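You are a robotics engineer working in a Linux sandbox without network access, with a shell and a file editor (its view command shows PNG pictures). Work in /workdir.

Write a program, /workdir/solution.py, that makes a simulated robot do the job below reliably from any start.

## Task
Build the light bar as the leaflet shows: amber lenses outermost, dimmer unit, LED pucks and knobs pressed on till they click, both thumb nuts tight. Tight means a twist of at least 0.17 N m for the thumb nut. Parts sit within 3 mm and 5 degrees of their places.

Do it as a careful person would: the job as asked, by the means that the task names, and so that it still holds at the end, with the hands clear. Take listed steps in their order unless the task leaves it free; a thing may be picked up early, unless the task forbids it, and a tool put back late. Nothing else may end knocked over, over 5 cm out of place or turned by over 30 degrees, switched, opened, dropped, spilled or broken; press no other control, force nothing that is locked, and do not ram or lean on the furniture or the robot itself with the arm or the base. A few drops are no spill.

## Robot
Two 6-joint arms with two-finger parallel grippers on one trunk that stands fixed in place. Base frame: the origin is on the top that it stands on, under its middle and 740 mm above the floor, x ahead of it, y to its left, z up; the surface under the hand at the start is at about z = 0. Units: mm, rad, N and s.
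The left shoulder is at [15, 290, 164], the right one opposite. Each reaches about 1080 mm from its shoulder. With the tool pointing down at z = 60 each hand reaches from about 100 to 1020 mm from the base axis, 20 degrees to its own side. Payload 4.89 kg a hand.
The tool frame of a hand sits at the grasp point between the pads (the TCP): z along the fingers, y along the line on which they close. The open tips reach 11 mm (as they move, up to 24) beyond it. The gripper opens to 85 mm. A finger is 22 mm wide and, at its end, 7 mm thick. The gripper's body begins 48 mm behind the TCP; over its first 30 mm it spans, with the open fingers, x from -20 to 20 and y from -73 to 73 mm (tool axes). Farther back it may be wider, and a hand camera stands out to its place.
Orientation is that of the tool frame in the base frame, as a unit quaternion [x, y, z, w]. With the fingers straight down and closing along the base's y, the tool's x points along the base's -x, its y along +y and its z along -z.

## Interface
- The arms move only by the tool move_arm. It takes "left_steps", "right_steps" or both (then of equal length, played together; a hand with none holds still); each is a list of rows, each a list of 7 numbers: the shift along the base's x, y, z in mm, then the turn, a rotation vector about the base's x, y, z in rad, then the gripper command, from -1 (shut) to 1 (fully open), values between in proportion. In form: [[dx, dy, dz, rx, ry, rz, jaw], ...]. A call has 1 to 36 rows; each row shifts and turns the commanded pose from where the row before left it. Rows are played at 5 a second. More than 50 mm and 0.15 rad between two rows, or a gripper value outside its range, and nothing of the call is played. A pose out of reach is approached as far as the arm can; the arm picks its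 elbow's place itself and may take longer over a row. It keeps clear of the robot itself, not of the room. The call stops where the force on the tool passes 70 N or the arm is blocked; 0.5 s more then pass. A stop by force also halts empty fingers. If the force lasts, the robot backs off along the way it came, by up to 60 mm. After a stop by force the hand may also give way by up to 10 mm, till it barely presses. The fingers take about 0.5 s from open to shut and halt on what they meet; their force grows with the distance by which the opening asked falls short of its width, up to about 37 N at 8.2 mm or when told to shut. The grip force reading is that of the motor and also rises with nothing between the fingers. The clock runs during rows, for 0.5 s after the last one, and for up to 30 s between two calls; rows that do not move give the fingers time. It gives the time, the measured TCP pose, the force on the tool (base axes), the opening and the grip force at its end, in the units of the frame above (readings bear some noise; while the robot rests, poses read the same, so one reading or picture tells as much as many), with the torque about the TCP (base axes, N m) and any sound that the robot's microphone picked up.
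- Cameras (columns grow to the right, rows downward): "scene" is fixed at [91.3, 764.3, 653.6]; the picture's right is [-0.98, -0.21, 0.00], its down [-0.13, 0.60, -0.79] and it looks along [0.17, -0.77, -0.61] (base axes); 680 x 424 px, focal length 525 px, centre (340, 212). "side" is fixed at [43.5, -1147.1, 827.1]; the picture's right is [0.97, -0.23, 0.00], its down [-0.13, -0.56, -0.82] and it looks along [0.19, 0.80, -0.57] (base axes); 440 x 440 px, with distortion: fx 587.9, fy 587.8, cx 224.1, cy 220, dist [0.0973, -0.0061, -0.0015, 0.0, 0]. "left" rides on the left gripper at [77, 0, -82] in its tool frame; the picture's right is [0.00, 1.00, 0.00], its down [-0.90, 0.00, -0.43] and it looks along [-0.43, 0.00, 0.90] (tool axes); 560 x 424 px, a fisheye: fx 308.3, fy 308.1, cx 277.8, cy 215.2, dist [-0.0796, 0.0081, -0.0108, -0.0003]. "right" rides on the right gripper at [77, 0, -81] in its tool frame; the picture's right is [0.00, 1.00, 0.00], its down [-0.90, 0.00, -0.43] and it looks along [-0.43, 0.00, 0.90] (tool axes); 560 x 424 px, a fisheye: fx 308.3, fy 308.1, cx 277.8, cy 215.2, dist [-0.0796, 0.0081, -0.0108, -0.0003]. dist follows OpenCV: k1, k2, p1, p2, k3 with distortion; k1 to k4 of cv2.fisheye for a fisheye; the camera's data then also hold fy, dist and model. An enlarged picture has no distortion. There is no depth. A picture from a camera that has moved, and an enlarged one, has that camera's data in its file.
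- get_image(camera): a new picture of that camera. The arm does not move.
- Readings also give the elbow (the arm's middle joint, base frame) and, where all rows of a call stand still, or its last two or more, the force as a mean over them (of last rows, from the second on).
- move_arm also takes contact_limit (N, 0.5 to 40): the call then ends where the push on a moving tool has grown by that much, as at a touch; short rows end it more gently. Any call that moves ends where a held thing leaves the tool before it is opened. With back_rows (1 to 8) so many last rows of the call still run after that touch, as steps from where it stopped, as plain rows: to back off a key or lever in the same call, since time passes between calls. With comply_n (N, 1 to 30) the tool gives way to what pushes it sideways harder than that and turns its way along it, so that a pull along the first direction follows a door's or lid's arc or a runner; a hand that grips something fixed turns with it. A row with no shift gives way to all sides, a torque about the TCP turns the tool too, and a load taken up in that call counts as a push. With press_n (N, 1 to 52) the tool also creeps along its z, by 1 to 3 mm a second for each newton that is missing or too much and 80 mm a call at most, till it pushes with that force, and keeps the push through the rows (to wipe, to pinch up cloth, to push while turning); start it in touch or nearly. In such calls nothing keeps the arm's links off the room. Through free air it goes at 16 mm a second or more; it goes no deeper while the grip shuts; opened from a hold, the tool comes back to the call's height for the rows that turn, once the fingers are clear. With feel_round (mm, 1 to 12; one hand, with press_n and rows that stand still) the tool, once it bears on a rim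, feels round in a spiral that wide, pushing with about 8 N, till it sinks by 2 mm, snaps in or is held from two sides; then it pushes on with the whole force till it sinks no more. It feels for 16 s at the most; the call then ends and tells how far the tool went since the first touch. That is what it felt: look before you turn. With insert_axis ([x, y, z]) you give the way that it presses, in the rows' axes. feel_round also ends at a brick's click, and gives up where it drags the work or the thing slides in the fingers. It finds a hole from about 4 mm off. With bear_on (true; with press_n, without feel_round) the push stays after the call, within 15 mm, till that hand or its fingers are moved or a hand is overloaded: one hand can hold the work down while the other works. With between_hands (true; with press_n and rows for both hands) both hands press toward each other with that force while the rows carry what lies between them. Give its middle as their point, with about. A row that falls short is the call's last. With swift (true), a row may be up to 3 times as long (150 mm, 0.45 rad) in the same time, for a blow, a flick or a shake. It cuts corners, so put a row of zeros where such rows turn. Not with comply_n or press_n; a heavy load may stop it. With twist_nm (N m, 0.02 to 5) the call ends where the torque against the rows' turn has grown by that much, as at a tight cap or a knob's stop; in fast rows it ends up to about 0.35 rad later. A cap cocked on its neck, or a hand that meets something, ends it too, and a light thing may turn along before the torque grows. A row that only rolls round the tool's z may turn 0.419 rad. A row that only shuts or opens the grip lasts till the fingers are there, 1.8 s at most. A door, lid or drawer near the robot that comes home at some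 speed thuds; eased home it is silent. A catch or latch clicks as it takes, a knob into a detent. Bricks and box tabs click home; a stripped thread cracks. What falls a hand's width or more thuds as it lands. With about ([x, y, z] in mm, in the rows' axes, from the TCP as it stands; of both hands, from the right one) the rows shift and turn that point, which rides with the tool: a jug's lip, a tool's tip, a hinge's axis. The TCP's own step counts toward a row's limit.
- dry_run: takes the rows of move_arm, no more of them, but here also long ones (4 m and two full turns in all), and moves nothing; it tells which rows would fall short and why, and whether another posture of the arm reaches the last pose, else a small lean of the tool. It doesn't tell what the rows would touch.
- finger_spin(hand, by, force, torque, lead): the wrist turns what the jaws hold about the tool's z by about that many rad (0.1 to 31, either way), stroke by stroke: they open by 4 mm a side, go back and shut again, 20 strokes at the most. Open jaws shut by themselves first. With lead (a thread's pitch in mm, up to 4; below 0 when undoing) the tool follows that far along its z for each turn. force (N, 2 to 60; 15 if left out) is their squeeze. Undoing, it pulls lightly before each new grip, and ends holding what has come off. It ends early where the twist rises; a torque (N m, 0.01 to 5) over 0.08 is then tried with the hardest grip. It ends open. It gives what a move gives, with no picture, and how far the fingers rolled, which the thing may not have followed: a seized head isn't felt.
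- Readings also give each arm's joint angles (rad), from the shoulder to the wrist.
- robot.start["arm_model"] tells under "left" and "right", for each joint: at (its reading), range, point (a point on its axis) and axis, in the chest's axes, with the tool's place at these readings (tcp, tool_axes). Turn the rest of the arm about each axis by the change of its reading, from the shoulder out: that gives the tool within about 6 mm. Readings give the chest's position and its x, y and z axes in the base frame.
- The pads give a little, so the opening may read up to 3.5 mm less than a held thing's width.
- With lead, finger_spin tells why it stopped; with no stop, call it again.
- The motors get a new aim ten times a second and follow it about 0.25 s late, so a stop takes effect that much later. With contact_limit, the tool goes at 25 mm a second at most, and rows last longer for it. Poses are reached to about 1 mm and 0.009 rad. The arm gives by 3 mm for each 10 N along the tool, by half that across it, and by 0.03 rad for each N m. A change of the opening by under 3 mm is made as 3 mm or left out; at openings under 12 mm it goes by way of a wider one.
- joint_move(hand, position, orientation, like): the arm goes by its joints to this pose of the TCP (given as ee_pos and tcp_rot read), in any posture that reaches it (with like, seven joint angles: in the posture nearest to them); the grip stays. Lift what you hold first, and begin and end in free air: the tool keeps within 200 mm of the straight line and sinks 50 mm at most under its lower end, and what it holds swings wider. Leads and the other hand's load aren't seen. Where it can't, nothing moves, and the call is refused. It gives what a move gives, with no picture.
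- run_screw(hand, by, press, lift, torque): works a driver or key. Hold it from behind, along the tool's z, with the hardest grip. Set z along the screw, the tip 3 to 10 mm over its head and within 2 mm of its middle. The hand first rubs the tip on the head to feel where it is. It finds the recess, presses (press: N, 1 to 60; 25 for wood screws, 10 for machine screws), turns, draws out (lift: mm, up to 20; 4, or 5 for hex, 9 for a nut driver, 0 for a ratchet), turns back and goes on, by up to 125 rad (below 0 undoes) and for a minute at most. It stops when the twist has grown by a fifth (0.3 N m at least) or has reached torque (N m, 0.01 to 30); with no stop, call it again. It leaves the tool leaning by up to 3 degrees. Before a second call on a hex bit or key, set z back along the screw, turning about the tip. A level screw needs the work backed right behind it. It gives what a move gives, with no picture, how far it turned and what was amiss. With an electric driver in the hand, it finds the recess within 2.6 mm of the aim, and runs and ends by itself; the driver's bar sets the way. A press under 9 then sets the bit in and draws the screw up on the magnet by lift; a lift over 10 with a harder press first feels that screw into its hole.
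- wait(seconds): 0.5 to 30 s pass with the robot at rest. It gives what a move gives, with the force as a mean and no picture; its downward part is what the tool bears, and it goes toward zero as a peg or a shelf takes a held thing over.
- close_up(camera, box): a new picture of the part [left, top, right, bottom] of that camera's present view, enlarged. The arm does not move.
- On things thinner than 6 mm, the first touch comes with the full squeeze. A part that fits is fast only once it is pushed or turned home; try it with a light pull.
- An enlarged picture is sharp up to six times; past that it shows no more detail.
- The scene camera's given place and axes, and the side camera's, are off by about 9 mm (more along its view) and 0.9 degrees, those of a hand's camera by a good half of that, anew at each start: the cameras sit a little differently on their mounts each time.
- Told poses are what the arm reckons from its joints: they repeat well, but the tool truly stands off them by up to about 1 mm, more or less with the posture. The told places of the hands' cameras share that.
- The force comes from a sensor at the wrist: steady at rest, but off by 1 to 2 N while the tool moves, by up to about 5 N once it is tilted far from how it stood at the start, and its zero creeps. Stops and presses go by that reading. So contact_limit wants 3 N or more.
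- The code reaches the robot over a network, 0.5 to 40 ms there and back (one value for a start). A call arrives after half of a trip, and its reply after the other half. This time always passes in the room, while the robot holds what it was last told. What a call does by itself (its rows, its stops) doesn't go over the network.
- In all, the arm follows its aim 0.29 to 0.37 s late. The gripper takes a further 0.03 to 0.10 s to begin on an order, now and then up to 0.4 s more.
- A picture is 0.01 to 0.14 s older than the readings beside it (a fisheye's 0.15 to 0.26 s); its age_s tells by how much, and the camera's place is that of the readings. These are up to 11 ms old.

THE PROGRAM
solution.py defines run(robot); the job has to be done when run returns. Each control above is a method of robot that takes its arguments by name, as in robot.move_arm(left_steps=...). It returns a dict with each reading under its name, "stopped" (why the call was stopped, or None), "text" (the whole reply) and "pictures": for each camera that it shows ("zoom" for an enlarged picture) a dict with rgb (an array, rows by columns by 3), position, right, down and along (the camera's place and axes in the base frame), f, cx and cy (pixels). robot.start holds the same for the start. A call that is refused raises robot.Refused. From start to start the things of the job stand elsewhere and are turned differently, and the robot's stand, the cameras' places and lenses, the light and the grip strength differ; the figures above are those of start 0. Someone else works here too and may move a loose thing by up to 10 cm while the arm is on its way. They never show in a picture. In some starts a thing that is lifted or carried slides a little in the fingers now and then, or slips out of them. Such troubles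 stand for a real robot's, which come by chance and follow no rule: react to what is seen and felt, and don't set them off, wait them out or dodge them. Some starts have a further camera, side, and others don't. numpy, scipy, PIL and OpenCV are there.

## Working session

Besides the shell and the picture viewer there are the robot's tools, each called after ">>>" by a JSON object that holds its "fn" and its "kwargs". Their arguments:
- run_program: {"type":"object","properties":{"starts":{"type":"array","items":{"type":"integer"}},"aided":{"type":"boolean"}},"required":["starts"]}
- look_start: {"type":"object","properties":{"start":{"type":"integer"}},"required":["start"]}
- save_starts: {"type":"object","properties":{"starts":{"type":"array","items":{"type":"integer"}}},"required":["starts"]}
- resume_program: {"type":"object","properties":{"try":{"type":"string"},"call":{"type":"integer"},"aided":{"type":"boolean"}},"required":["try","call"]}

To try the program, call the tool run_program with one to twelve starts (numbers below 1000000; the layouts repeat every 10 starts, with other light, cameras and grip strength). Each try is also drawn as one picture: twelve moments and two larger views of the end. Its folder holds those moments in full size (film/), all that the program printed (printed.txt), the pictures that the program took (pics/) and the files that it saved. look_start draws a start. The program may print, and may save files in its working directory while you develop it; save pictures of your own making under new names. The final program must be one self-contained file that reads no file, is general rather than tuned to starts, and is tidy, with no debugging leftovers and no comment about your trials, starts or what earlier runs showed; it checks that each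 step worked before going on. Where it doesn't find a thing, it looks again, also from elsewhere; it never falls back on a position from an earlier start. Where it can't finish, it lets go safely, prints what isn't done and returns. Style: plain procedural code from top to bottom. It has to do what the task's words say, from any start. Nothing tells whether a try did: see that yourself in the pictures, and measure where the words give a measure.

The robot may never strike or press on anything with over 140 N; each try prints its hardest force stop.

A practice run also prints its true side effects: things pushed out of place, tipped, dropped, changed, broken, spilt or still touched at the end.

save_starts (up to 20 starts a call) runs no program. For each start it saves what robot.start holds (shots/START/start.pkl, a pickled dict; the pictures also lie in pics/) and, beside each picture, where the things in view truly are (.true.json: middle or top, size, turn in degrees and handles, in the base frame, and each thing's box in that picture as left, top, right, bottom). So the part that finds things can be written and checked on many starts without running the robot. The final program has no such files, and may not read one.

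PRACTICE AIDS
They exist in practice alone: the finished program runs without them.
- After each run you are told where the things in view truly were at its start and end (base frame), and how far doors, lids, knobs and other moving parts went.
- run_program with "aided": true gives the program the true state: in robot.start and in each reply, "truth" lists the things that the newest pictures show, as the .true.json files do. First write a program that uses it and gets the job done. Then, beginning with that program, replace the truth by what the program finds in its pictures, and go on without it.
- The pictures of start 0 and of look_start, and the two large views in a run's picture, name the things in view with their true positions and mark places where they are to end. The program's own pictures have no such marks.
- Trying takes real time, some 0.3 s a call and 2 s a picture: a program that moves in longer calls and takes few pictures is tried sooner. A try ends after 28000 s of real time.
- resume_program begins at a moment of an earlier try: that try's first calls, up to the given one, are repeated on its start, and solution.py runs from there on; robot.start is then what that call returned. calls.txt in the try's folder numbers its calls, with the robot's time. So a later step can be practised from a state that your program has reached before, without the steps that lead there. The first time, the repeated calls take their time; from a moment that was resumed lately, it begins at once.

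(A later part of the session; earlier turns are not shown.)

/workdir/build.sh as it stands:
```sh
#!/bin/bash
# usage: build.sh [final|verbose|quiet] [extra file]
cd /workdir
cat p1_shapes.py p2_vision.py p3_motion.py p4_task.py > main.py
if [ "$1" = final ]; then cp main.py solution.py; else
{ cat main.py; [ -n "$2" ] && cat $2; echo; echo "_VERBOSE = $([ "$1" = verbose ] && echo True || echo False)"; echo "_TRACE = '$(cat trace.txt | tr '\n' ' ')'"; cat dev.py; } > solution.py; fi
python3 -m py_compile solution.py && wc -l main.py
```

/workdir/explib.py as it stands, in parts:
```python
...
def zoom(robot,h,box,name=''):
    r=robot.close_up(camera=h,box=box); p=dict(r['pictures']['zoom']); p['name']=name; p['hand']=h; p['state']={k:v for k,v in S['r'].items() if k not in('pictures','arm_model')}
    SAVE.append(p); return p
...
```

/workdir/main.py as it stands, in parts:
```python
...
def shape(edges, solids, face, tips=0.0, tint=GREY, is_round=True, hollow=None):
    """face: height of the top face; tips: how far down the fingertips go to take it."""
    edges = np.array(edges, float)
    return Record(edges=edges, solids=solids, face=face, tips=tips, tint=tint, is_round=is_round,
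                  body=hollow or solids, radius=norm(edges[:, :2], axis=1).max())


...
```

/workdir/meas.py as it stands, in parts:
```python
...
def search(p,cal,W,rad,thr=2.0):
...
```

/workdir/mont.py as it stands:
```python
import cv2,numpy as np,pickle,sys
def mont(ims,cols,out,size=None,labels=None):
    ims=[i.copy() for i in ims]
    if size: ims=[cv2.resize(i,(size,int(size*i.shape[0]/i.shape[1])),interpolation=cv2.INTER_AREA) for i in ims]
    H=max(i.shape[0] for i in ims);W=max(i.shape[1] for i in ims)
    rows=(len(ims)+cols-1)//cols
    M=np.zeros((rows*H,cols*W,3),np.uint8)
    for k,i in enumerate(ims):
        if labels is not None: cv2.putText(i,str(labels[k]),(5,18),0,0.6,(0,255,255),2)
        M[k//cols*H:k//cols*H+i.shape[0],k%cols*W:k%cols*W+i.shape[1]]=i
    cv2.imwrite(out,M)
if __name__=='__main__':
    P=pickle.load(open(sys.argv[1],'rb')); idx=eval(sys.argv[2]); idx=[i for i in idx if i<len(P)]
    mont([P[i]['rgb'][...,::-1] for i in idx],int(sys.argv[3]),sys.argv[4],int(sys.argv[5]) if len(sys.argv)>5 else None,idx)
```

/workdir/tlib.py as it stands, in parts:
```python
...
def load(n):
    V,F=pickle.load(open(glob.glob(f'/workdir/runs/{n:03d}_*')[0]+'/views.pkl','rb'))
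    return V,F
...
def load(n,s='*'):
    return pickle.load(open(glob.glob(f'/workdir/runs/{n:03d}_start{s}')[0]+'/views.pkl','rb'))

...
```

>>> {"fn": "run_program", "kwargs": {"starts": [100,101,102,103,104,105,106,107,108,109]}}

```text
start 100: the program ran to its end; ended at 1329 s after 741 calls; force stops 0; side effects: none; picture: runs/029_start100/film.png
truly, at the start (base frame, mm): heat sink middle [225.0, -32.0, 40.0], turned -97.0 degrees; reflector cup middle [286.0, 355.0, 21.0], turned -85.0 degrees; amber lens middle [225.0, -285.0, 13.0], turned -97.0 degrees; reflector cup middle [358.0, 363.0, 21.0], turned -85.0 degrees; opal lens middle [287.0, -368.0, 13.0], turned -97.0 degrees; reflector cup middle [362.0, 291.0, 21.0], turned -85.0 degrees; opal lens middle [214.0, -357.0, 13.0], turned -97.0 degrees; reflector cup middle [371.0, 218.0, 21.0], turned -85.0 degrees; amber lens middle [298.0, -293.0, 13.0], turned -97.0 degrees; light bar cover middle [354.0, -39.0, 23.0], turned -77.0 degrees; spacer sleeve middle [205.0, -432.0, 25.0], turned -97.0 degrees; spacer sleeve middle [264.0, -440.0, 25.0], turned -97.0 degrees; dimmer unit middle [211.0, 345.0, 32.0], turned -82.0 degrees; led puck middle [215.0, 267.0, 10.0], turned -85.0 degrees; led puck middle [224.0, 204.0, 10.0], turned -85.0 degrees; led puck middle [292.0, 207.0, 10.0], turned -85.0 degrees
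truly, at the end (base frame, mm): heat sink middle [225.0, -33.0, 40.0], turned -98.0 degrees; reflector cup middle [210.0, -135.0, 41.0], turned -139.0 degrees; amber lens middle [210.0, -136.0, 61.0], turned -76.0 degrees; reflector cup middle [233.0, 23.0, 41.0], turned -138.0 degrees; opal lens middle [217.0, -88.0, 61.0], turned -45.0 degrees; reflector cup middle [217.0, -88.0, 41.0], turned -138.0 degrees; opal lens middle [233.0, 22.0, 61.0], turned -30.0 degrees; reflector cup middle [240.0, 70.0, 41.0], turned -124.0 degrees; amber lens middle [240.0, 70.0, 61.0], turned -61.0 degrees; light bar cover middle [225.0, -32.0, 47.0], turned -99.0 degrees; spacer sleeve middle [245.0, 107.0, 45.0], turned -31.0 degrees; spacer sleeve middle [204.0, -172.0, 45.0], turned -30.0 degrees; dimmer unit middle [225.0, -33.0, 52.0], turned -98.0 degrees; led puck middle [239.0, 70.0, 30.0], turned -109.0 degrees; led puck middle [217.0, -88.0, 30.0], turned -124.0 degrees; led puck middle [233.0, 23.0, 30.0], turned -123.0 degrees
The light bar is built.

start 101: the program ran to its end; ended at 1636 s after 1027 calls; force stops 0; side effects: none; picture: runs/029_start101/film.png
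truly, at the start (base frame, mm): heat sink middle [197.0, 114.0, 40.0], turned -96.0 degrees; reflector cup middle [359.0, 510.0, 21.0], turned -89.0 degrees; amber lens middle [184.0, -138.0, 13.0], turned -101.0 degrees; reflector cup middle [431.0, 513.0, 21.0], turned -89.0 degrees; opal lens middle [241.0, -224.0, 13.0], turned -101.0 degrees; reflector cup middle [431.0, 441.0, 21.0], turned -89.0 degrees; opal lens middle [168.0, -208.0, 13.0], turned -101.0 degrees; reflector cup middle [435.0, 368.0, 21.0], turned -89.0 degrees; amber lens middle [256.0, -150.0, 13.0], turned -101.0 degrees; light bar cover middle [382.0, 133.0, 23.0], turned -95.0 degrees; spacer sleeve middle [154.0, -283.0, 25.0], turned -101.0 degrees; spacer sleeve middle [213.0, -294.0, 25.0], turned -101.0 degrees; dimmer unit middle [284.0, 505.0, 32.0], turned -86.0 degrees; led puck middle [283.0, 426.0, 10.0], turned -89.0 degrees; led puck middle [288.0, 363.0, 10.0], turned -89.0 degrees; led puck middle [356.0, 362.0, 10.0], turned -89.0 degrees
truly, at the end (base frame, mm): heat sink middle [196.0, 115.0, 40.0], turned -95.0 degrees; reflector cup middle [205.0, 219.0, 41.0], turned -154.0 degrees; amber lens middle [187.0, 11.0, 61.0], turned -91.0 degrees; reflector cup middle [200.0, 170.0, 41.0], turned -169.0 degrees; opal lens middle [200.0, 170.0, 61.0], turned -76.0 degrees; reflector cup middle [188.0, 11.0, 41.0], turned -155.0 degrees; opal lens middle [191.0, 59.0, 61.0], turned -91.0 degrees; reflector cup middle [191.0, 59.0, 41.0], turned -154.0 degrees; amber lens middle [205.0, 218.0, 61.0], turned 134.0 degrees; light bar cover middle [196.0, 114.0, 47.0], turned -95.0 degrees; spacer sleeve middle [207.0, 256.0, 45.0], turned -135.0 degrees; spacer sleeve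 middle [184.0, -25.0, 45.0], turned -75.0 degrees; dimmer unit middle [196.0, 115.0, 52.0], turned -95.0 degrees; led puck middle [191.0, 59.0, 30.0], turned -154.0 degrees; led puck middle [204.0, 218.0, 30.0], turned -123.0 degrees; led puck middle [200.0, 171.0, 30.0], turned -153.0 degrees
The light bar is built.

start 102: the program ran to its end; ended at 1580 s after 866 calls; force stops 0; side effects: none; picture: runs/029_start102/film.png
truly, at the start (base frame, mm): heat sink middle [187.0, -82.0, 40.0], turned 88.0 degrees; reflector cup middle [261.0, 344.0, 21.0], turned -82.0 degrees; amber lens middle [291.0, -327.0, 13.0], turned -109.0 degrees; reflector cup middle [332.0, 357.0, 21.0], turned -82.0 degrees; opal lens middle [336.0, -421.0, 13.0], turned -109.0 degrees; reflector cup middle [341.0, 285.0, 21.0], turned -82.0 degrees; opal lens middle [266.0, -395.0, 13.0], turned -109.0 degrees; reflector cup middle [354.0, 214.0, 21.0], turned -82.0 degrees; amber lens middle [361.0, -349.0, 13.0], turned -109.0 degrees; light bar cover middle [356.0, -71.0, 23.0], turned 70.0 degrees; spacer sleeve middle [242.0, -467.0, 25.0], turned -109.0 degrees; spacer sleeve middle [299.0, -486.0, 25.0], turned -109.0 degrees; dimmer unit middle [187.0, 329.0, 32.0], turned -79.0 degrees; led puck middle [196.0, 252.0, 10.0], turned -82.0 degrees; led puck middle [209.0, 189.0, 10.0], turned -82.0 degrees; led puck middle [277.0, 197.0, 10.0], turned -82.0 degrees
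truly, at the end (base frame, mm): heat sink middle [188.0, -83.0, 40.0], turned 86.0 degrees; reflector cup middle [182.0, -187.0, 41.0], turned 5.0 degrees; amber lens middle [183.0, -187.0, 61.0], turned -67.0 degrees; reflector cup middle [193.0, -28.0, 41.0], turned -145.0 degrees; opal lens middle [186.0, -139.0, 61.0], turned -37.0 degrees; reflector cup middle [196.0, 20.0, 41.0], turned -129.0 degrees; opal lens middle [193.0, -28.0, 61.0], turned -38.0 degrees; reflector cup middle [185.0, -139.0, 41.0], turned -131.0 degrees; amber lens middle [196.0, 20.0, 61.0], turned -53.0 degrees; light bar cover middle [188.0, -84.0, 47.0], turned 86.0 degrees; spacer sleeve middle [180.0, -224.0, 45.0], turned -24.0 degrees; spacer sleeve middle [198.0, 58.0, 45.0], turned -24.0 degrees; dimmer unit middle [188.0, -83.0, 52.0], turned -94.0 degrees; led puck middle [182.0, -187.0, 30.0], turned 20.0 degrees; led puck middle [192.0, -27.0, 30.0], turned -101.0 degrees; led puck middle [195.0, 21.0, 30.0], turned -115.0 degrees
The light bar is built.

start 103: the program ran to its end; ended at 1791 s after 930 calls; force stops 0; side effects: none; picture: runs/029_start103/film.png
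truly, at the start (base frame, mm): heat sink middle [251.0, -71.0, 40.0], turned -96.0 degrees; reflector cup middle [266.0, 348.0, 21.0], turned -93.0 degrees; amber lens middle [219.0, -342.0, 13.0], turned -97.0 degrees; reflector cup middle [338.0, 347.0, 21.0], turned -93.0 degrees; opal lens middle [281.0, -424.0, 13.0], turned -97.0 degrees; reflector cup middle [332.0, 275.0, 21.0], turned -93.0 degrees; opal lens middle [208.0, -413.0, 13.0], turned -97.0 degrees; reflector cup middle [332.0, 202.0, 21.0], turned -93.0 degrees; amber lens middle [291.0, -349.0, 13.0], turned -97.0 degrees; light bar cover middle [387.0, -102.0, 23.0], turned -96.0 degrees; spacer sleeve middle [199.0, -489.0, 25.0], turned -97.0 degrees; spacer sleeve middle [258.0, -496.0, 25.0], turned -97.0 degrees; dimmer unit middle [190.0, 348.0, 32.0], turned -90.0 degrees; led puck middle [184.0, 270.0, 10.0], turned -93.0 degrees; led puck middle [185.0, 206.0, 10.0], turned -93.0 degrees; led puck middle [253.0, 201.0, 10.0], turned -93.0 degrees
truly, at the end (base frame, mm): heat sink middle [248.0, -71.0, 40.0], turned -96.0 degrees; reflector cup middle [260.0, 32.0, 41.0], turned -144.0 degrees; amber lens middle [237.0, -175.0, 61.0], turned -74.0 degrees; reflector cup middle [255.0, -16.0, 41.0], turned -144.0 degrees; opal lens middle [243.0, -127.0, 61.0], turned -37.0 degrees; reflector cup middle [237.0, -175.0, 41.0], turned -129.0 degrees; opal lens middle [255.0, -16.0, 61.0], turned -29.0 degrees; reflector cup middle [242.0, -127.0, 41.0], turned -114.0 degrees; amber lens middle [261.0, 32.0, 61.0], turned -43.0 degrees; light bar cover middle [248.0, -71.0, 47.0], turned -97.0 degrees; spacer sleeve middle [265.0, 69.0, 45.0], turned 1.0 degrees; spacer sleeve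 middle [232.0, -212.0, 45.0], turned -20.0 degrees; dimmer unit middle [248.0, -71.0, 52.0], turned -96.0 degrees; led puck middle [242.0, -127.0, 30.0], turned -114.0 degrees; led puck middle [254.0, -16.0, 30.0], turned -114.0 degrees; led puck middle [260.0, 32.0, 30.0], turned -114.0 degrees
The light bar is built.

start 104: the program ran to its end; ended at 1423 s after 792 calls; force stops 0; side effects: none; picture: runs/029_start104/film.png
truly, at the start (base frame, mm): heat sink middle [229.0, 11.0, 40.0], turned -89.0 degrees; reflector cup middle [278.0, 410.0, 21.0], turned -90.0 degrees; amber lens middle [223.0, -301.0, 13.0], turned -64.0 degrees; reflector cup middle [350.0, 412.0, 21.0], turned -90.0 degrees; opal lens middle [321.0, -335.0, 13.0], turned -64.0 degrees; reflector cup middle [348.0, 340.0, 21.0], turned -90.0 degrees; opal lens middle [253.0, -366.0, 13.0], turned -64.0 degrees; reflector cup middle [350.0, 267.0, 21.0], turned -90.0 degrees; amber lens middle [288.0, -267.0, 13.0], turned -64.0 degrees; light bar cover middle [356.0, 5.0, 23.0], turned -86.0 degrees; spacer sleeve middle [287.0, -434.0, 25.0], turned -64.0 degrees; spacer sleeve middle [341.0, -408.0, 25.0], turned -64.0 degrees; dimmer unit middle [202.0, 406.0, 32.0], turned -87.0 degrees; led puck middle [199.0, 328.0, 10.0], turned -90.0 degrees; led puck middle [203.0, 264.0, 10.0], turned -90.0 degrees; led puck middle [271.0, 262.0, 10.0], turned -90.0 degrees
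truly, at the end (base frame, mm): heat sink middle [228.0, 8.0, 40.0], turned -90.0 degrees; reflector cup middle [229.0, -95.0, 41.0], turned -165.0 degrees; amber lens middle [229.0, -95.0, 61.0], turned -33.0 degrees; reflector cup middle [229.0, -47.0, 41.0], turned -165.0 degrees; opal lens middle [229.0, 64.0, 61.0], turned -4.0 degrees; reflector cup middle [229.0, 64.0, 41.0], turned -121.0 degrees; opal lens middle [229.0, -47.0, 61.0], turned -18.0 degrees; reflector cup middle [229.0, 113.0, 41.0], turned -120.0 degrees; amber lens middle [229.0, 113.0, 61.0], turned -19.0 degrees; light bar cover middle [229.0, 8.0, 47.0], turned -90.0 degrees; spacer sleeve middle [229.0, -133.0, 45.0], turned 11.0 degrees; spacer sleeve middle [228.0, 149.0, 45.0], turned 13.0 degrees; dimmer unit middle [228.0, 8.0, 52.0], turned -90.0 degrees; led puck middle [228.0, 64.0, 30.0], turned -135.0 degrees; led puck middle [228.0, -48.0, 30.0], turned -121.0 degrees; led puck middle [228.0, -96.0, 30.0], turned -135.0 degrees
The light bar is built.

start 105: the program ran to its end; ended at 2109 s after 1433 calls; force stops 0; side effects: none; picture: runs/029_start105/film.png
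truly, at the start (base frame, mm): heat sink middle [272.0, 18.0, 40.0], turned -90.0 degrees; reflector cup middle [345.0, 435.0, 21.0], turned -100.0 degrees; amber lens middle [195.0, -278.0, 13.0], turned -87.0 degrees; reflector cup middle [416.0, 424.0, 21.0], turned -100.0 degrees; opal lens middle [271.0, -348.0, 13.0], turned -87.0 degrees; reflector cup middle [401.0, 354.0, 21.0], turned -100.0 degrees; opal lens middle [197.0, -350.0, 13.0], turned -87.0 degrees; reflector cup middle [391.0, 281.0, 21.0], turned -100.0 degrees; amber lens middle [268.0, -272.0, 13.0], turned -87.0 degrees; light bar cover middle [412.0, 6.0, 23.0], turned -113.0 degrees; spacer sleeve middle [201.0, -426.0, 25.0], turned -87.0 degrees; spacer sleeve middle [261.0, -423.0, 25.0], turned -87.0 degrees; dimmer unit middle [269.0, 444.0, 32.0], turned -97.0 degrees; led puck middle [253.0, 368.0, 10.0], turned -100.0 degrees; led puck middle [246.0, 304.0, 10.0], turned -100.0 degrees; led puck middle [313.0, 290.0, 10.0], turned -100.0 degrees
truly, at the end (base frame, mm): heat sink middle [268.0, 20.0, 40.0], turned -90.0 degrees; reflector cup middle [268.0, -84.0, 41.0], turned -160.0 degrees; amber lens middle [269.0, -84.0, 61.0], turned -91.0 degrees; reflector cup middle [269.0, 123.0, 41.0], turned -150.0 degrees; opal lens middle [269.0, 76.0, 61.0], turned -42.0 degrees; reflector cup middle [269.0, 75.0, 41.0], turned -146.0 degrees; opal lens middle [268.0, -36.0, 61.0], turned -57.0 degrees; reflector cup middle [268.0, -36.0, 41.0], turned -122.0 degrees; amber lens middle [270.0, 123.0, 61.0], turned -22.0 degrees; light bar cover middle [269.0, 20.0, 47.0], turned -90.0 degrees; spacer sleeve middle [269.0, 160.0, 45.0], turned 113.0 degrees; spacer sleeve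 middle [268.0, -121.0, 45.0], turned -19.0 degrees; dimmer unit middle [268.0, 20.0, 52.0], turned -90.0 degrees; led puck middle [269.0, 124.0, 30.0], turned -146.0 degrees; led puck middle [268.0, -36.0, 30.0], turned -130.0 degrees; led puck middle [268.0, -84.0, 30.0], turned -131.0 degrees
The light bar is built.

start 106: the program ran to its end; ended at 1485 s after 692 calls; force stops 0; side effects: none; picture: runs/029_start106/film.png
truly, at the start (base frame, mm): heat sink middle [235.0, -92.0, 40.0], turned -88.0 degrees; reflector cup middle [240.0, 300.0, 21.0], turned -89.0 degrees; amber lens middle [254.0, -344.0, 13.0], turned -84.0 degrees; reflector cup middle [312.0, 303.0, 21.0], turned -89.0 degrees; opal lens middle [333.0, -411.0, 13.0], turned -84.0 degrees; reflector cup middle [311.0, 231.0, 21.0], turned -89.0 degrees; opal lens middle [259.0, -416.0, 13.0], turned -84.0 degrees; reflector cup middle [315.0, 158.0, 21.0], turned -89.0 degrees; amber lens middle [327.0, -335.0, 13.0], turned -84.0 degrees; light bar cover middle [392.0, -77.0, 23.0], turned -81.0 degrees; spacer sleeve middle [266.0, -492.0, 25.0], turned -84.0 degrees; spacer sleeve middle [326.0, -486.0, 25.0], turned -84.0 degrees; dimmer unit middle [164.0, 296.0, 32.0], turned -86.0 degrees; led puck middle [163.0, 218.0, 10.0], turned -89.0 degrees; led puck middle [168.0, 154.0, 10.0], turned -89.0 degrees; led puck middle [236.0, 152.0, 10.0], turned -89.0 degrees
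truly, at the end (base frame, mm): heat sink middle [231.0, -92.0, 40.0], turned -89.0 degrees; reflector cup middle [230.0, -36.0, 41.0], turned -134.0 degrees; amber lens middle [234.0, -195.0, 61.0], turned -53.0 degrees; reflector cup middle [233.0, -195.0, 41.0], turned -133.0 degrees; opal lens middle [233.0, -147.0, 61.0], turned -23.0 degrees; reflector cup middle [229.0, 12.0, 41.0], turned -133.0 degrees; opal lens middle [231.0, -36.0, 61.0], turned -24.0 degrees; reflector cup middle [233.0, -148.0, 41.0], turned -118.0 degrees; amber lens middle [230.0, 12.0, 61.0], turned -38.0 degrees; light bar cover middle [231.0, -91.0, 47.0], turned -89.0 degrees; spacer sleeve middle [228.0, 50.0, 45.0], turned 7.0 degrees; spacer sleeve middle [234.0, -233.0, 45.0], turned 7.0 degrees; dimmer unit middle [231.0, -92.0, 52.0], turned -89.0 degrees; led puck middle [230.0, -36.0, 30.0], turned -88.0 degrees; led puck middle [229.0, 12.0, 30.0], turned -88.0 degrees; led puck middle [233.0, -196.0, 30.0], turned -103.0 degrees
The light bar is built.

start 107: the program ran to its end; ended at 1557 s after 824 calls; force stops 0; side effects: none; picture: runs/029_start107/film.png
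truly, at the start (base frame, mm): heat sink middle [255.0, 12.0, 40.0], turned -89.0 degrees; reflector cup middle [277.0, 445.0, 21.0], turned -66.0 degrees; amber lens middle [259.0, -229.0, 13.0], turned -101.0 degrees; reflector cup middle [342.0, 477.0, 21.0], turned -66.0 degrees; opal lens middle [315.0, -316.0, 13.0], turned -101.0 degrees; reflector cup middle [369.0, 410.0, 21.0], turned -66.0 degrees; opal lens middle [243.0, -300.0, 13.0], turned -101.0 degrees; reflector cup middle [402.0, 345.0, 21.0], turned -66.0 degrees; amber lens middle [331.0, -242.0, 13.0], turned -101.0 degrees; light bar cover middle [429.0, 10.0, 23.0], turned 100.0 degrees; spacer sleeve middle [227.0, -374.0, 25.0], turned -101.0 degrees; spacer sleeve middle [286.0, -386.0, 25.0], turned -101.0 degrees; dimmer unit middle [209.0, 411.0, 32.0], turned -63.0 degrees; led puck middle [239.0, 339.0, 10.0], turned -66.0 degrees; led puck middle [269.0, 282.0, 10.0], turned -66.0 degrees; led puck middle [332.0, 308.0, 10.0], turned -66.0 degrees
truly, at the end (base frame, mm): heat sink middle [251.0, 12.0, 40.0], turned -89.0 degrees; reflector cup middle [254.0, -92.0, 41.0], turned -139.0 degrees; amber lens middle [253.0, -92.0, 61.0], turned -85.0 degrees; reflector cup middle [252.0, -44.0, 41.0], turned -158.0 degrees; opal lens middle [249.0, 68.0, 61.0], turned -48.0 degrees; reflector cup middle [249.0, 68.0, 41.0], turned -124.0 degrees; opal lens middle [253.0, -44.0, 61.0], turned -70.0 degrees; reflector cup middle [248.0, 116.0, 41.0], turned -109.0 degrees; amber lens middle [248.0, 116.0, 61.0], turned -55.0 degrees; light bar cover middle [251.0, 11.0, 47.0], turned 91.0 degrees; dimmer unit middle [251.0, 12.0, 52.0], turned -88.0 degrees; led puck middle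 [250.0, 68.0, 30.0], turned -109.0 degrees; led puck middle [252.0, -44.0, 30.0], turned -109.0 degrees; led puck middle [254.0, -92.0, 30.0], turned -124.0 degrees; led puck middle [249.0, 116.0, 30.0], turned -124.0 degrees; thumb nut middle [248.0, 153.0, 76.0], turned -140.0 degrees
The light bar is built.

start 108: the program ran to its end; ended at 1361 s after 682 calls; force stops 0; side effects: none; picture: runs/029_start108/film.png
truly, at the start (base frame, mm): heat sink middle [181.0, -70.0, 40.0], turned 117.0 degrees; reflector cup middle [330.0, 360.0, 21.0], turned -102.0 degrees; amber lens middle [253.0, -302.0, 13.0], turned -92.0 degrees; reflector cup middle [401.0, 347.0, 21.0], turned -102.0 degrees; opal lens middle [323.0, -378.0, 13.0], turned -92.0 degrees; reflector cup middle [384.0, 277.0, 21.0], turned -102.0 degrees; opal lens middle [249.0, -374.0, 13.0], turned -92.0 degrees; reflector cup middle [371.0, 205.0, 21.0], turned -102.0 degrees; amber lens middle [326.0, -302.0, 13.0], turned -92.0 degrees; light bar cover middle [392.0, -32.0, 23.0], turned -93.0 degrees; spacer sleeve middle [246.0, -450.0, 25.0], turned -92.0 degrees; spacer sleeve middle [306.0, -452.0, 25.0], turned -92.0 degrees; dimmer unit middle [255.0, 372.0, 32.0], turned -99.0 degrees; led puck middle [236.0, 296.0, 10.0], turned -102.0 degrees; led puck middle [227.0, 233.0, 10.0], turned -102.0 degrees; led puck middle [293.0, 217.0, 10.0], turned -102.0 degrees
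truly, at the end (base frame, mm): heat sink middle [200.0, -56.0, 40.0], turned 97.0 degrees; reflector cup middle [207.0, -111.0, 41.0], turned -156.0 degrees; amber lens middle [213.0, -160.0, 61.0], turned -71.0 degrees; reflector cup middle [194.0, 0.0, 41.0], turned -158.0 degrees; opal lens middle [207.0, -111.0, 61.0], turned -41.0 degrees; reflector cup middle [212.0, -160.0, 41.0], turned -140.0 degrees; opal lens middle [194.0, 0.0, 61.0], turned -41.0 degrees; reflector cup middle [189.0, 47.0, 41.0], turned -140.0 degrees; amber lens middle [189.0, 47.0, 61.0], turned -56.0 degrees; light bar cover middle [200.0, -57.0, 47.0], turned -83.0 degrees; spacer sleeve middle [184.0, 84.0, 45.0], turned 4.0 degrees; spacer sleeve middle [217.0, -197.0, 45.0], turned 4.0 degrees; dimmer unit middle [200.0, -56.0, 52.0], turned 96.0 degrees; led puck middle [188.0, 47.0, 30.0], turned -140.0 degrees; led puck middle [212.0, -160.0, 30.0], turned -114.0 degrees; led puck middle [194.0, -1.0, 30.0], turned -120.0 degrees
The light bar is built.

start 109: the program ran to its end; ended at 1416 s after 822 calls; force stops 0; side effects: none; picture: runs/029_start109/film.png
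truly, at the start (base frame, mm): heat sink middle [227.0, 21.0, 40.0], turned -95.0 degrees; reflector cup middle [280.0, 434.0, 21.0], turned -87.0 degrees; amber lens middle [236.0, -255.0, 13.0], turned -105.0 degrees; reflector cup middle [352.0, 440.0, 21.0], turned -87.0 degrees; opal lens middle [287.0, -345.0, 13.0], turned -105.0 degrees; reflector cup middle [354.0, 368.0, 21.0], turned -87.0 degrees; opal lens middle [216.0, -324.0, 13.0], turned -105.0 degrees; reflector cup middle [361.0, 295.0, 21.0], turned -87.0 degrees; amber lens middle [307.0, -272.0, 13.0], turned -105.0 degrees; light bar cover middle [364.0, 49.0, 23.0], turned -100.0 degrees; spacer sleeve middle [197.0, -398.0, 25.0], turned -105.0 degrees; spacer sleeve middle [255.0, -413.0, 25.0], turned -105.0 degrees; dimmer unit middle [205.0, 425.0, 32.0], turned -84.0 degrees; led puck middle [207.0, 347.0, 10.0], turned -87.0 degrees; led puck middle [215.0, 284.0, 10.0], turned -87.0 degrees; led puck middle [283.0, 285.0, 10.0], turned -87.0 degrees
truly, at the end (base frame, mm): heat sink middle [225.0, 20.0, 40.0], turned -95.0 degrees; reflector cup middle [216.0, -83.0, 41.0], turned -155.0 degrees; amber lens middle [216.0, -83.0, 61.0], turned -80.0 degrees; reflector cup middle [221.0, -35.0, 41.0], turned -155.0 degrees; opal lens middle [230.0, 76.0, 61.0], turned -39.0 degrees; reflector cup middle [235.0, 124.0, 41.0], turned -137.0 degrees; opal lens middle [220.0, -35.0, 61.0], turned -62.0 degrees; reflector cup middle [230.0, 76.0, 41.0], turned -137.0 degrees; amber lens middle [234.0, 124.0, 61.0], turned -65.0 degrees; light bar cover middle [225.0, 20.0, 47.0], turned -95.0 degrees; spacer sleeve middle [238.0, 161.0, 45.0], turned -28.0 degrees; dimmer unit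 middle [225.0, 20.0, 52.0], turned -95.0 degrees; led puck middle [235.0, 124.0, 30.0], turned -121.0 degrees; led puck middle [216.0, -83.0, 30.0], turned -123.0 degrees; led puck middle [220.0, -36.0, 30.0], turned -137.0 degrees; led puck middle [230.0, 76.0, 30.0], turned -152.0 degrees
The light bar is built.
```

```bash
cd /workdir && ls runs/029_start100 runs/029_start100/film; ls runs/029_start100/pics | tail -4; ls runs/029_start100/pics | wc -l; tail -5 runs/029_start100/calls.txt; cat runs/029_start100/printed.txt; for d in runs/029_*; do echo $d $(grep -c finger_spin $d/calls.txt) $(grep -c close_up $d/calls.txt); done
```

```text
runs/029_start100:
calls.txt
film
film.png
pics
printed.txt
solution.py

runs/029_start100/film:
00_0s.png
01_43s.png
02_80s.png
03_146s.png
04_210s.png
05_295s.png
06_381s.png
07_525s.png
08_724s.png
09_949s.png
10_1133s.png
11_1329s.png
781_zoom.json
781_zoom.png
788_zoom.json
788_zoom.png
198
737 1319.2 s move_arm
738 1322.2 s move_arm
739 1323.6 s move_arm
740 1325.0 s move_arm
741 1329.2 s move_arm
The light bar is built.
runs/029_start100 6 95
runs/029_start101 8 106
runs/029_start102 8 107
runs/029_start103 8 116
runs/029_start104 7 100
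runs/029_start105 8 139
runs/029_start106 8 97
runs/029_start107 7 113
runs/029_start108 6 96
runs/029_start109 8 95
```

```bash
cd /workdir && cat > ends.py <<'EOF'
import sys,glob,cv2,re,numpy as np
from mont import mont
ims=[];names=[]
for d in sorted(glob.glob(f'runs/{int(sys.argv[1]):03d}_*')):
    f=cv2.imread(sorted(glob.glob(d+'/film/*.png'))[-1])
    z=sorted(glob.glob(d+'/pics/*zoom.png'),key=lambda p:int(re.search(r'(\d+)_zoom',p)[1]))[-1]
    h,w=f.shape[:2]; hsv=cv2.cvtColor(f,cv2.COLOR_BGR2HSV)
    red=((hsv[...,0]<6)|(hsv[...,0]>174))&(hsv[...,1]>150)&(hsv[...,2]>70); red[:int(.2*h)]=0; red[:,:int(.2*w)]=0; red[:,int(.8*w):]=0
    ys,xs=np.nonzero(red); cx,cy=(int(np.median(xs)),int(np.median(ys))) if len(xs) else (w//2,h//2)
    cx=np.clip(cx,90,w-90); cy=np.clip(cy,90,h-90)
    ims+=[f[cy-90:cy+90,cx-90:cx+90],cv2.imread(z)]; names+=[d.split('start')[1]+' end',d.split('start')[1]+' last look']
mont(ims,6,'v/a.png',300,names)
EOF
python3 ends.py 29
```

```text
(no output)
```

View /workdir/v/a.png

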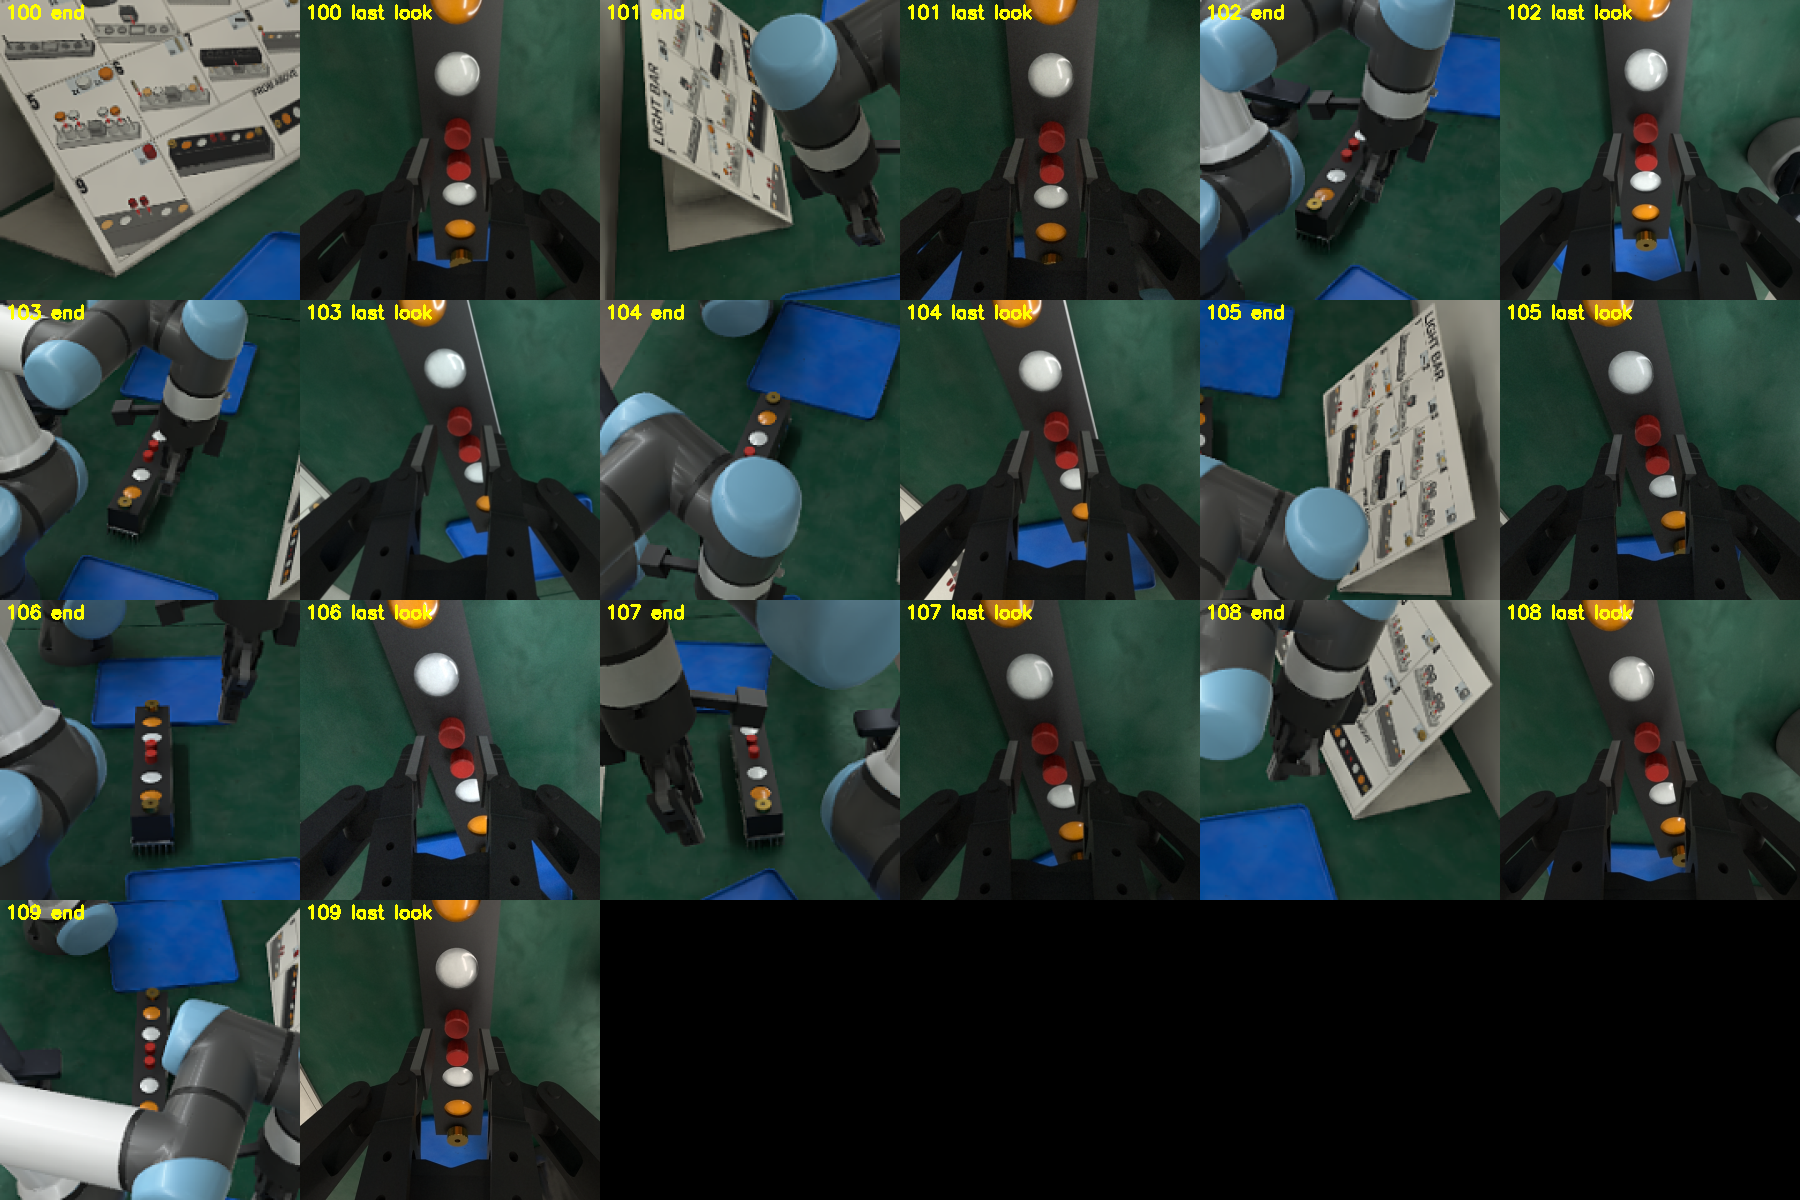

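```bash
cd /workdir && cat > wide.py <<'EOF'
import sys,glob,re,json
for d in sorted(glob.glob(f'runs/{int(sys.argv[1]):03d}_*')):
    z=sorted(glob.glob(d+'/pics/*zoom.json'),key=lambda p:int(re.search(r'(\d+)_zoom',p)[1]))
    P=[json.load(open(p)) for p in z]
    print(d[-3:],len(z),'wide at',[i for i,p in enumerate(P) if p['position'][2]>400 and i>=15])
EOF
python3 wide.py 29; cat > seq.py <<'EOF'
import sys,glob,re,cv2
from mont import mont
z=sorted(glob.glob(f'runs/{int(sys.argv[1]):03d}_start{sys.argv[2]}/pics/*zoom.png'),key=lambda p:int(re.search(r'(\d+)_zoom',p)[1]))
idx=[i for i in eval(sys.argv[3]) if i<len(z)]
mont([cv2.imread(z[i]) for i in idx],int(sys.argv[4]),'v/a.png',int(sys.argv[5]),[str(i) for i in idx])
EOF
python3 seq.py 29 105 "range(15,139)" 16 120
```

```text
100 95 wide at []
101 106 wide at [16, 17, 18, 19]
102 107 wide at [16, 17, 18, 19, 44]
103 116 wide at [20, 21, 22, 23]
104 100 wide at [40, 41, 42, 43]
105 139 wide at [40, 41, 42, 43, 63, 64, 65, 66, 117, 119, 121, 122]
106 97 wide at []
107 113 wide at [72, 73, 74, 75, 93, 94, 95, 96]
108 96 wide at []
109 95 wide at []
```

View /workdir/v/a.png

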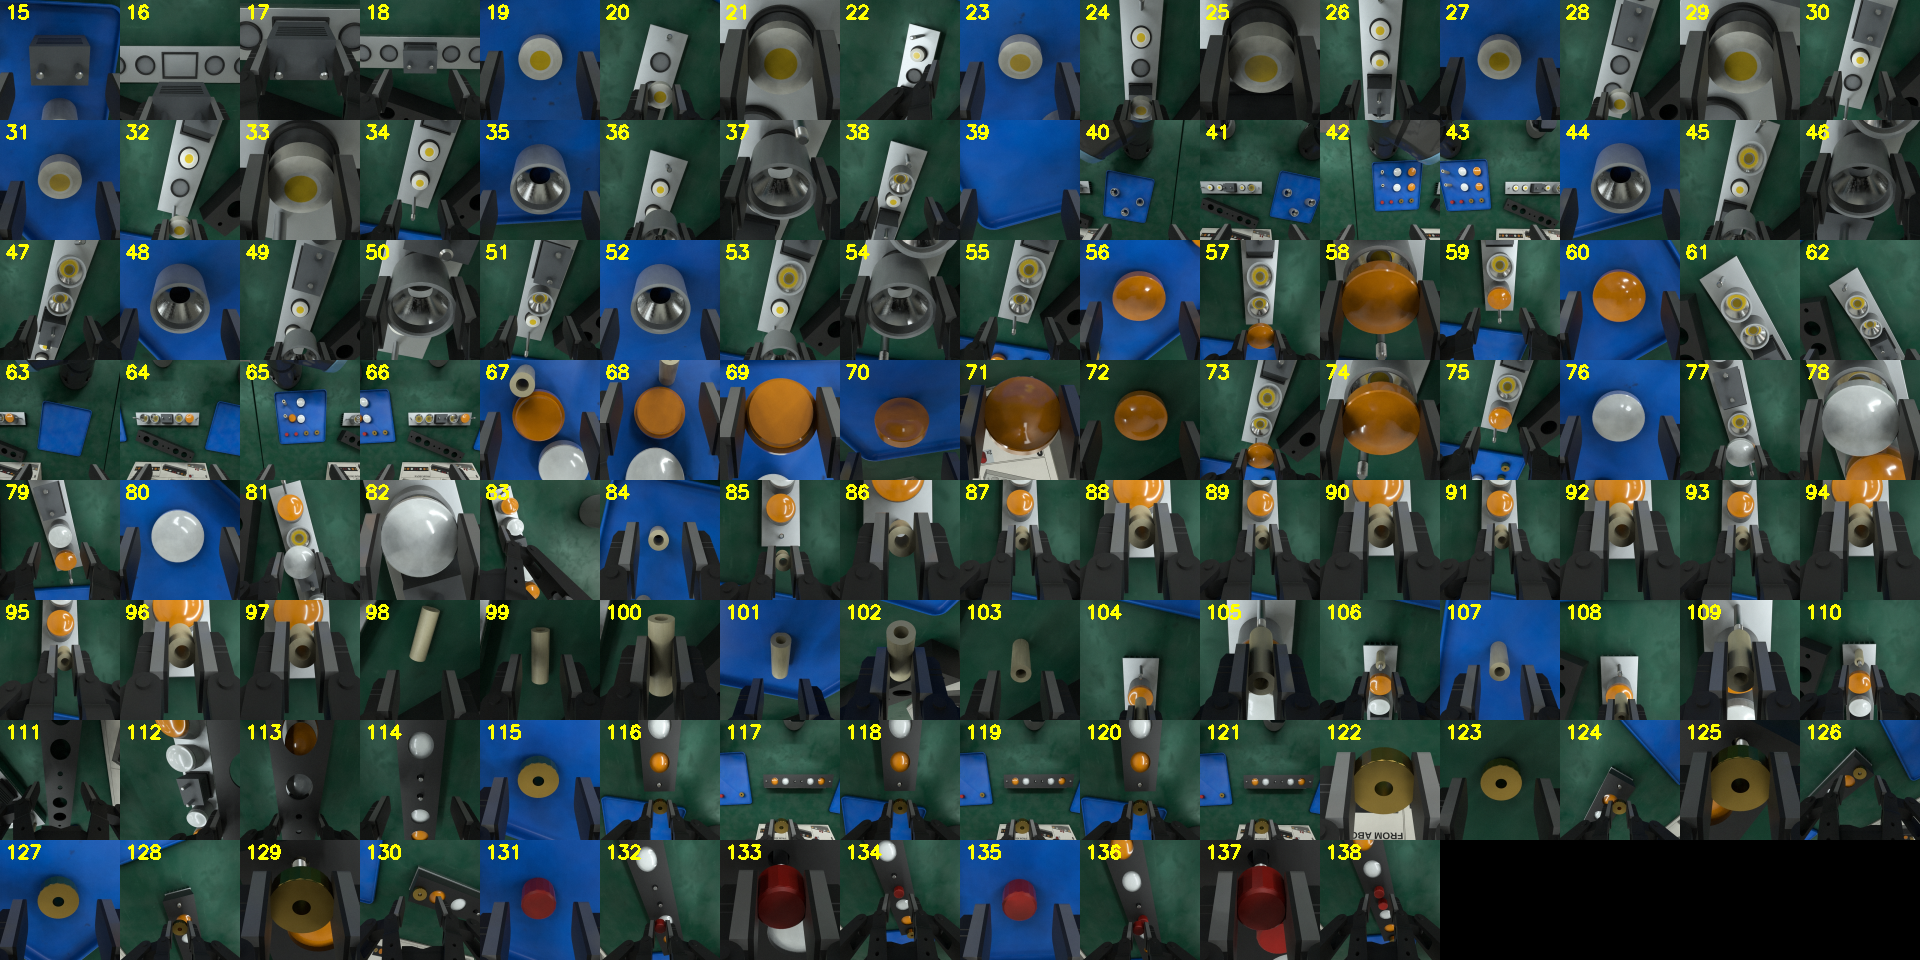

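```bash
cd /workdir && ./build.sh quiet
```

```text
1578 main.py
```

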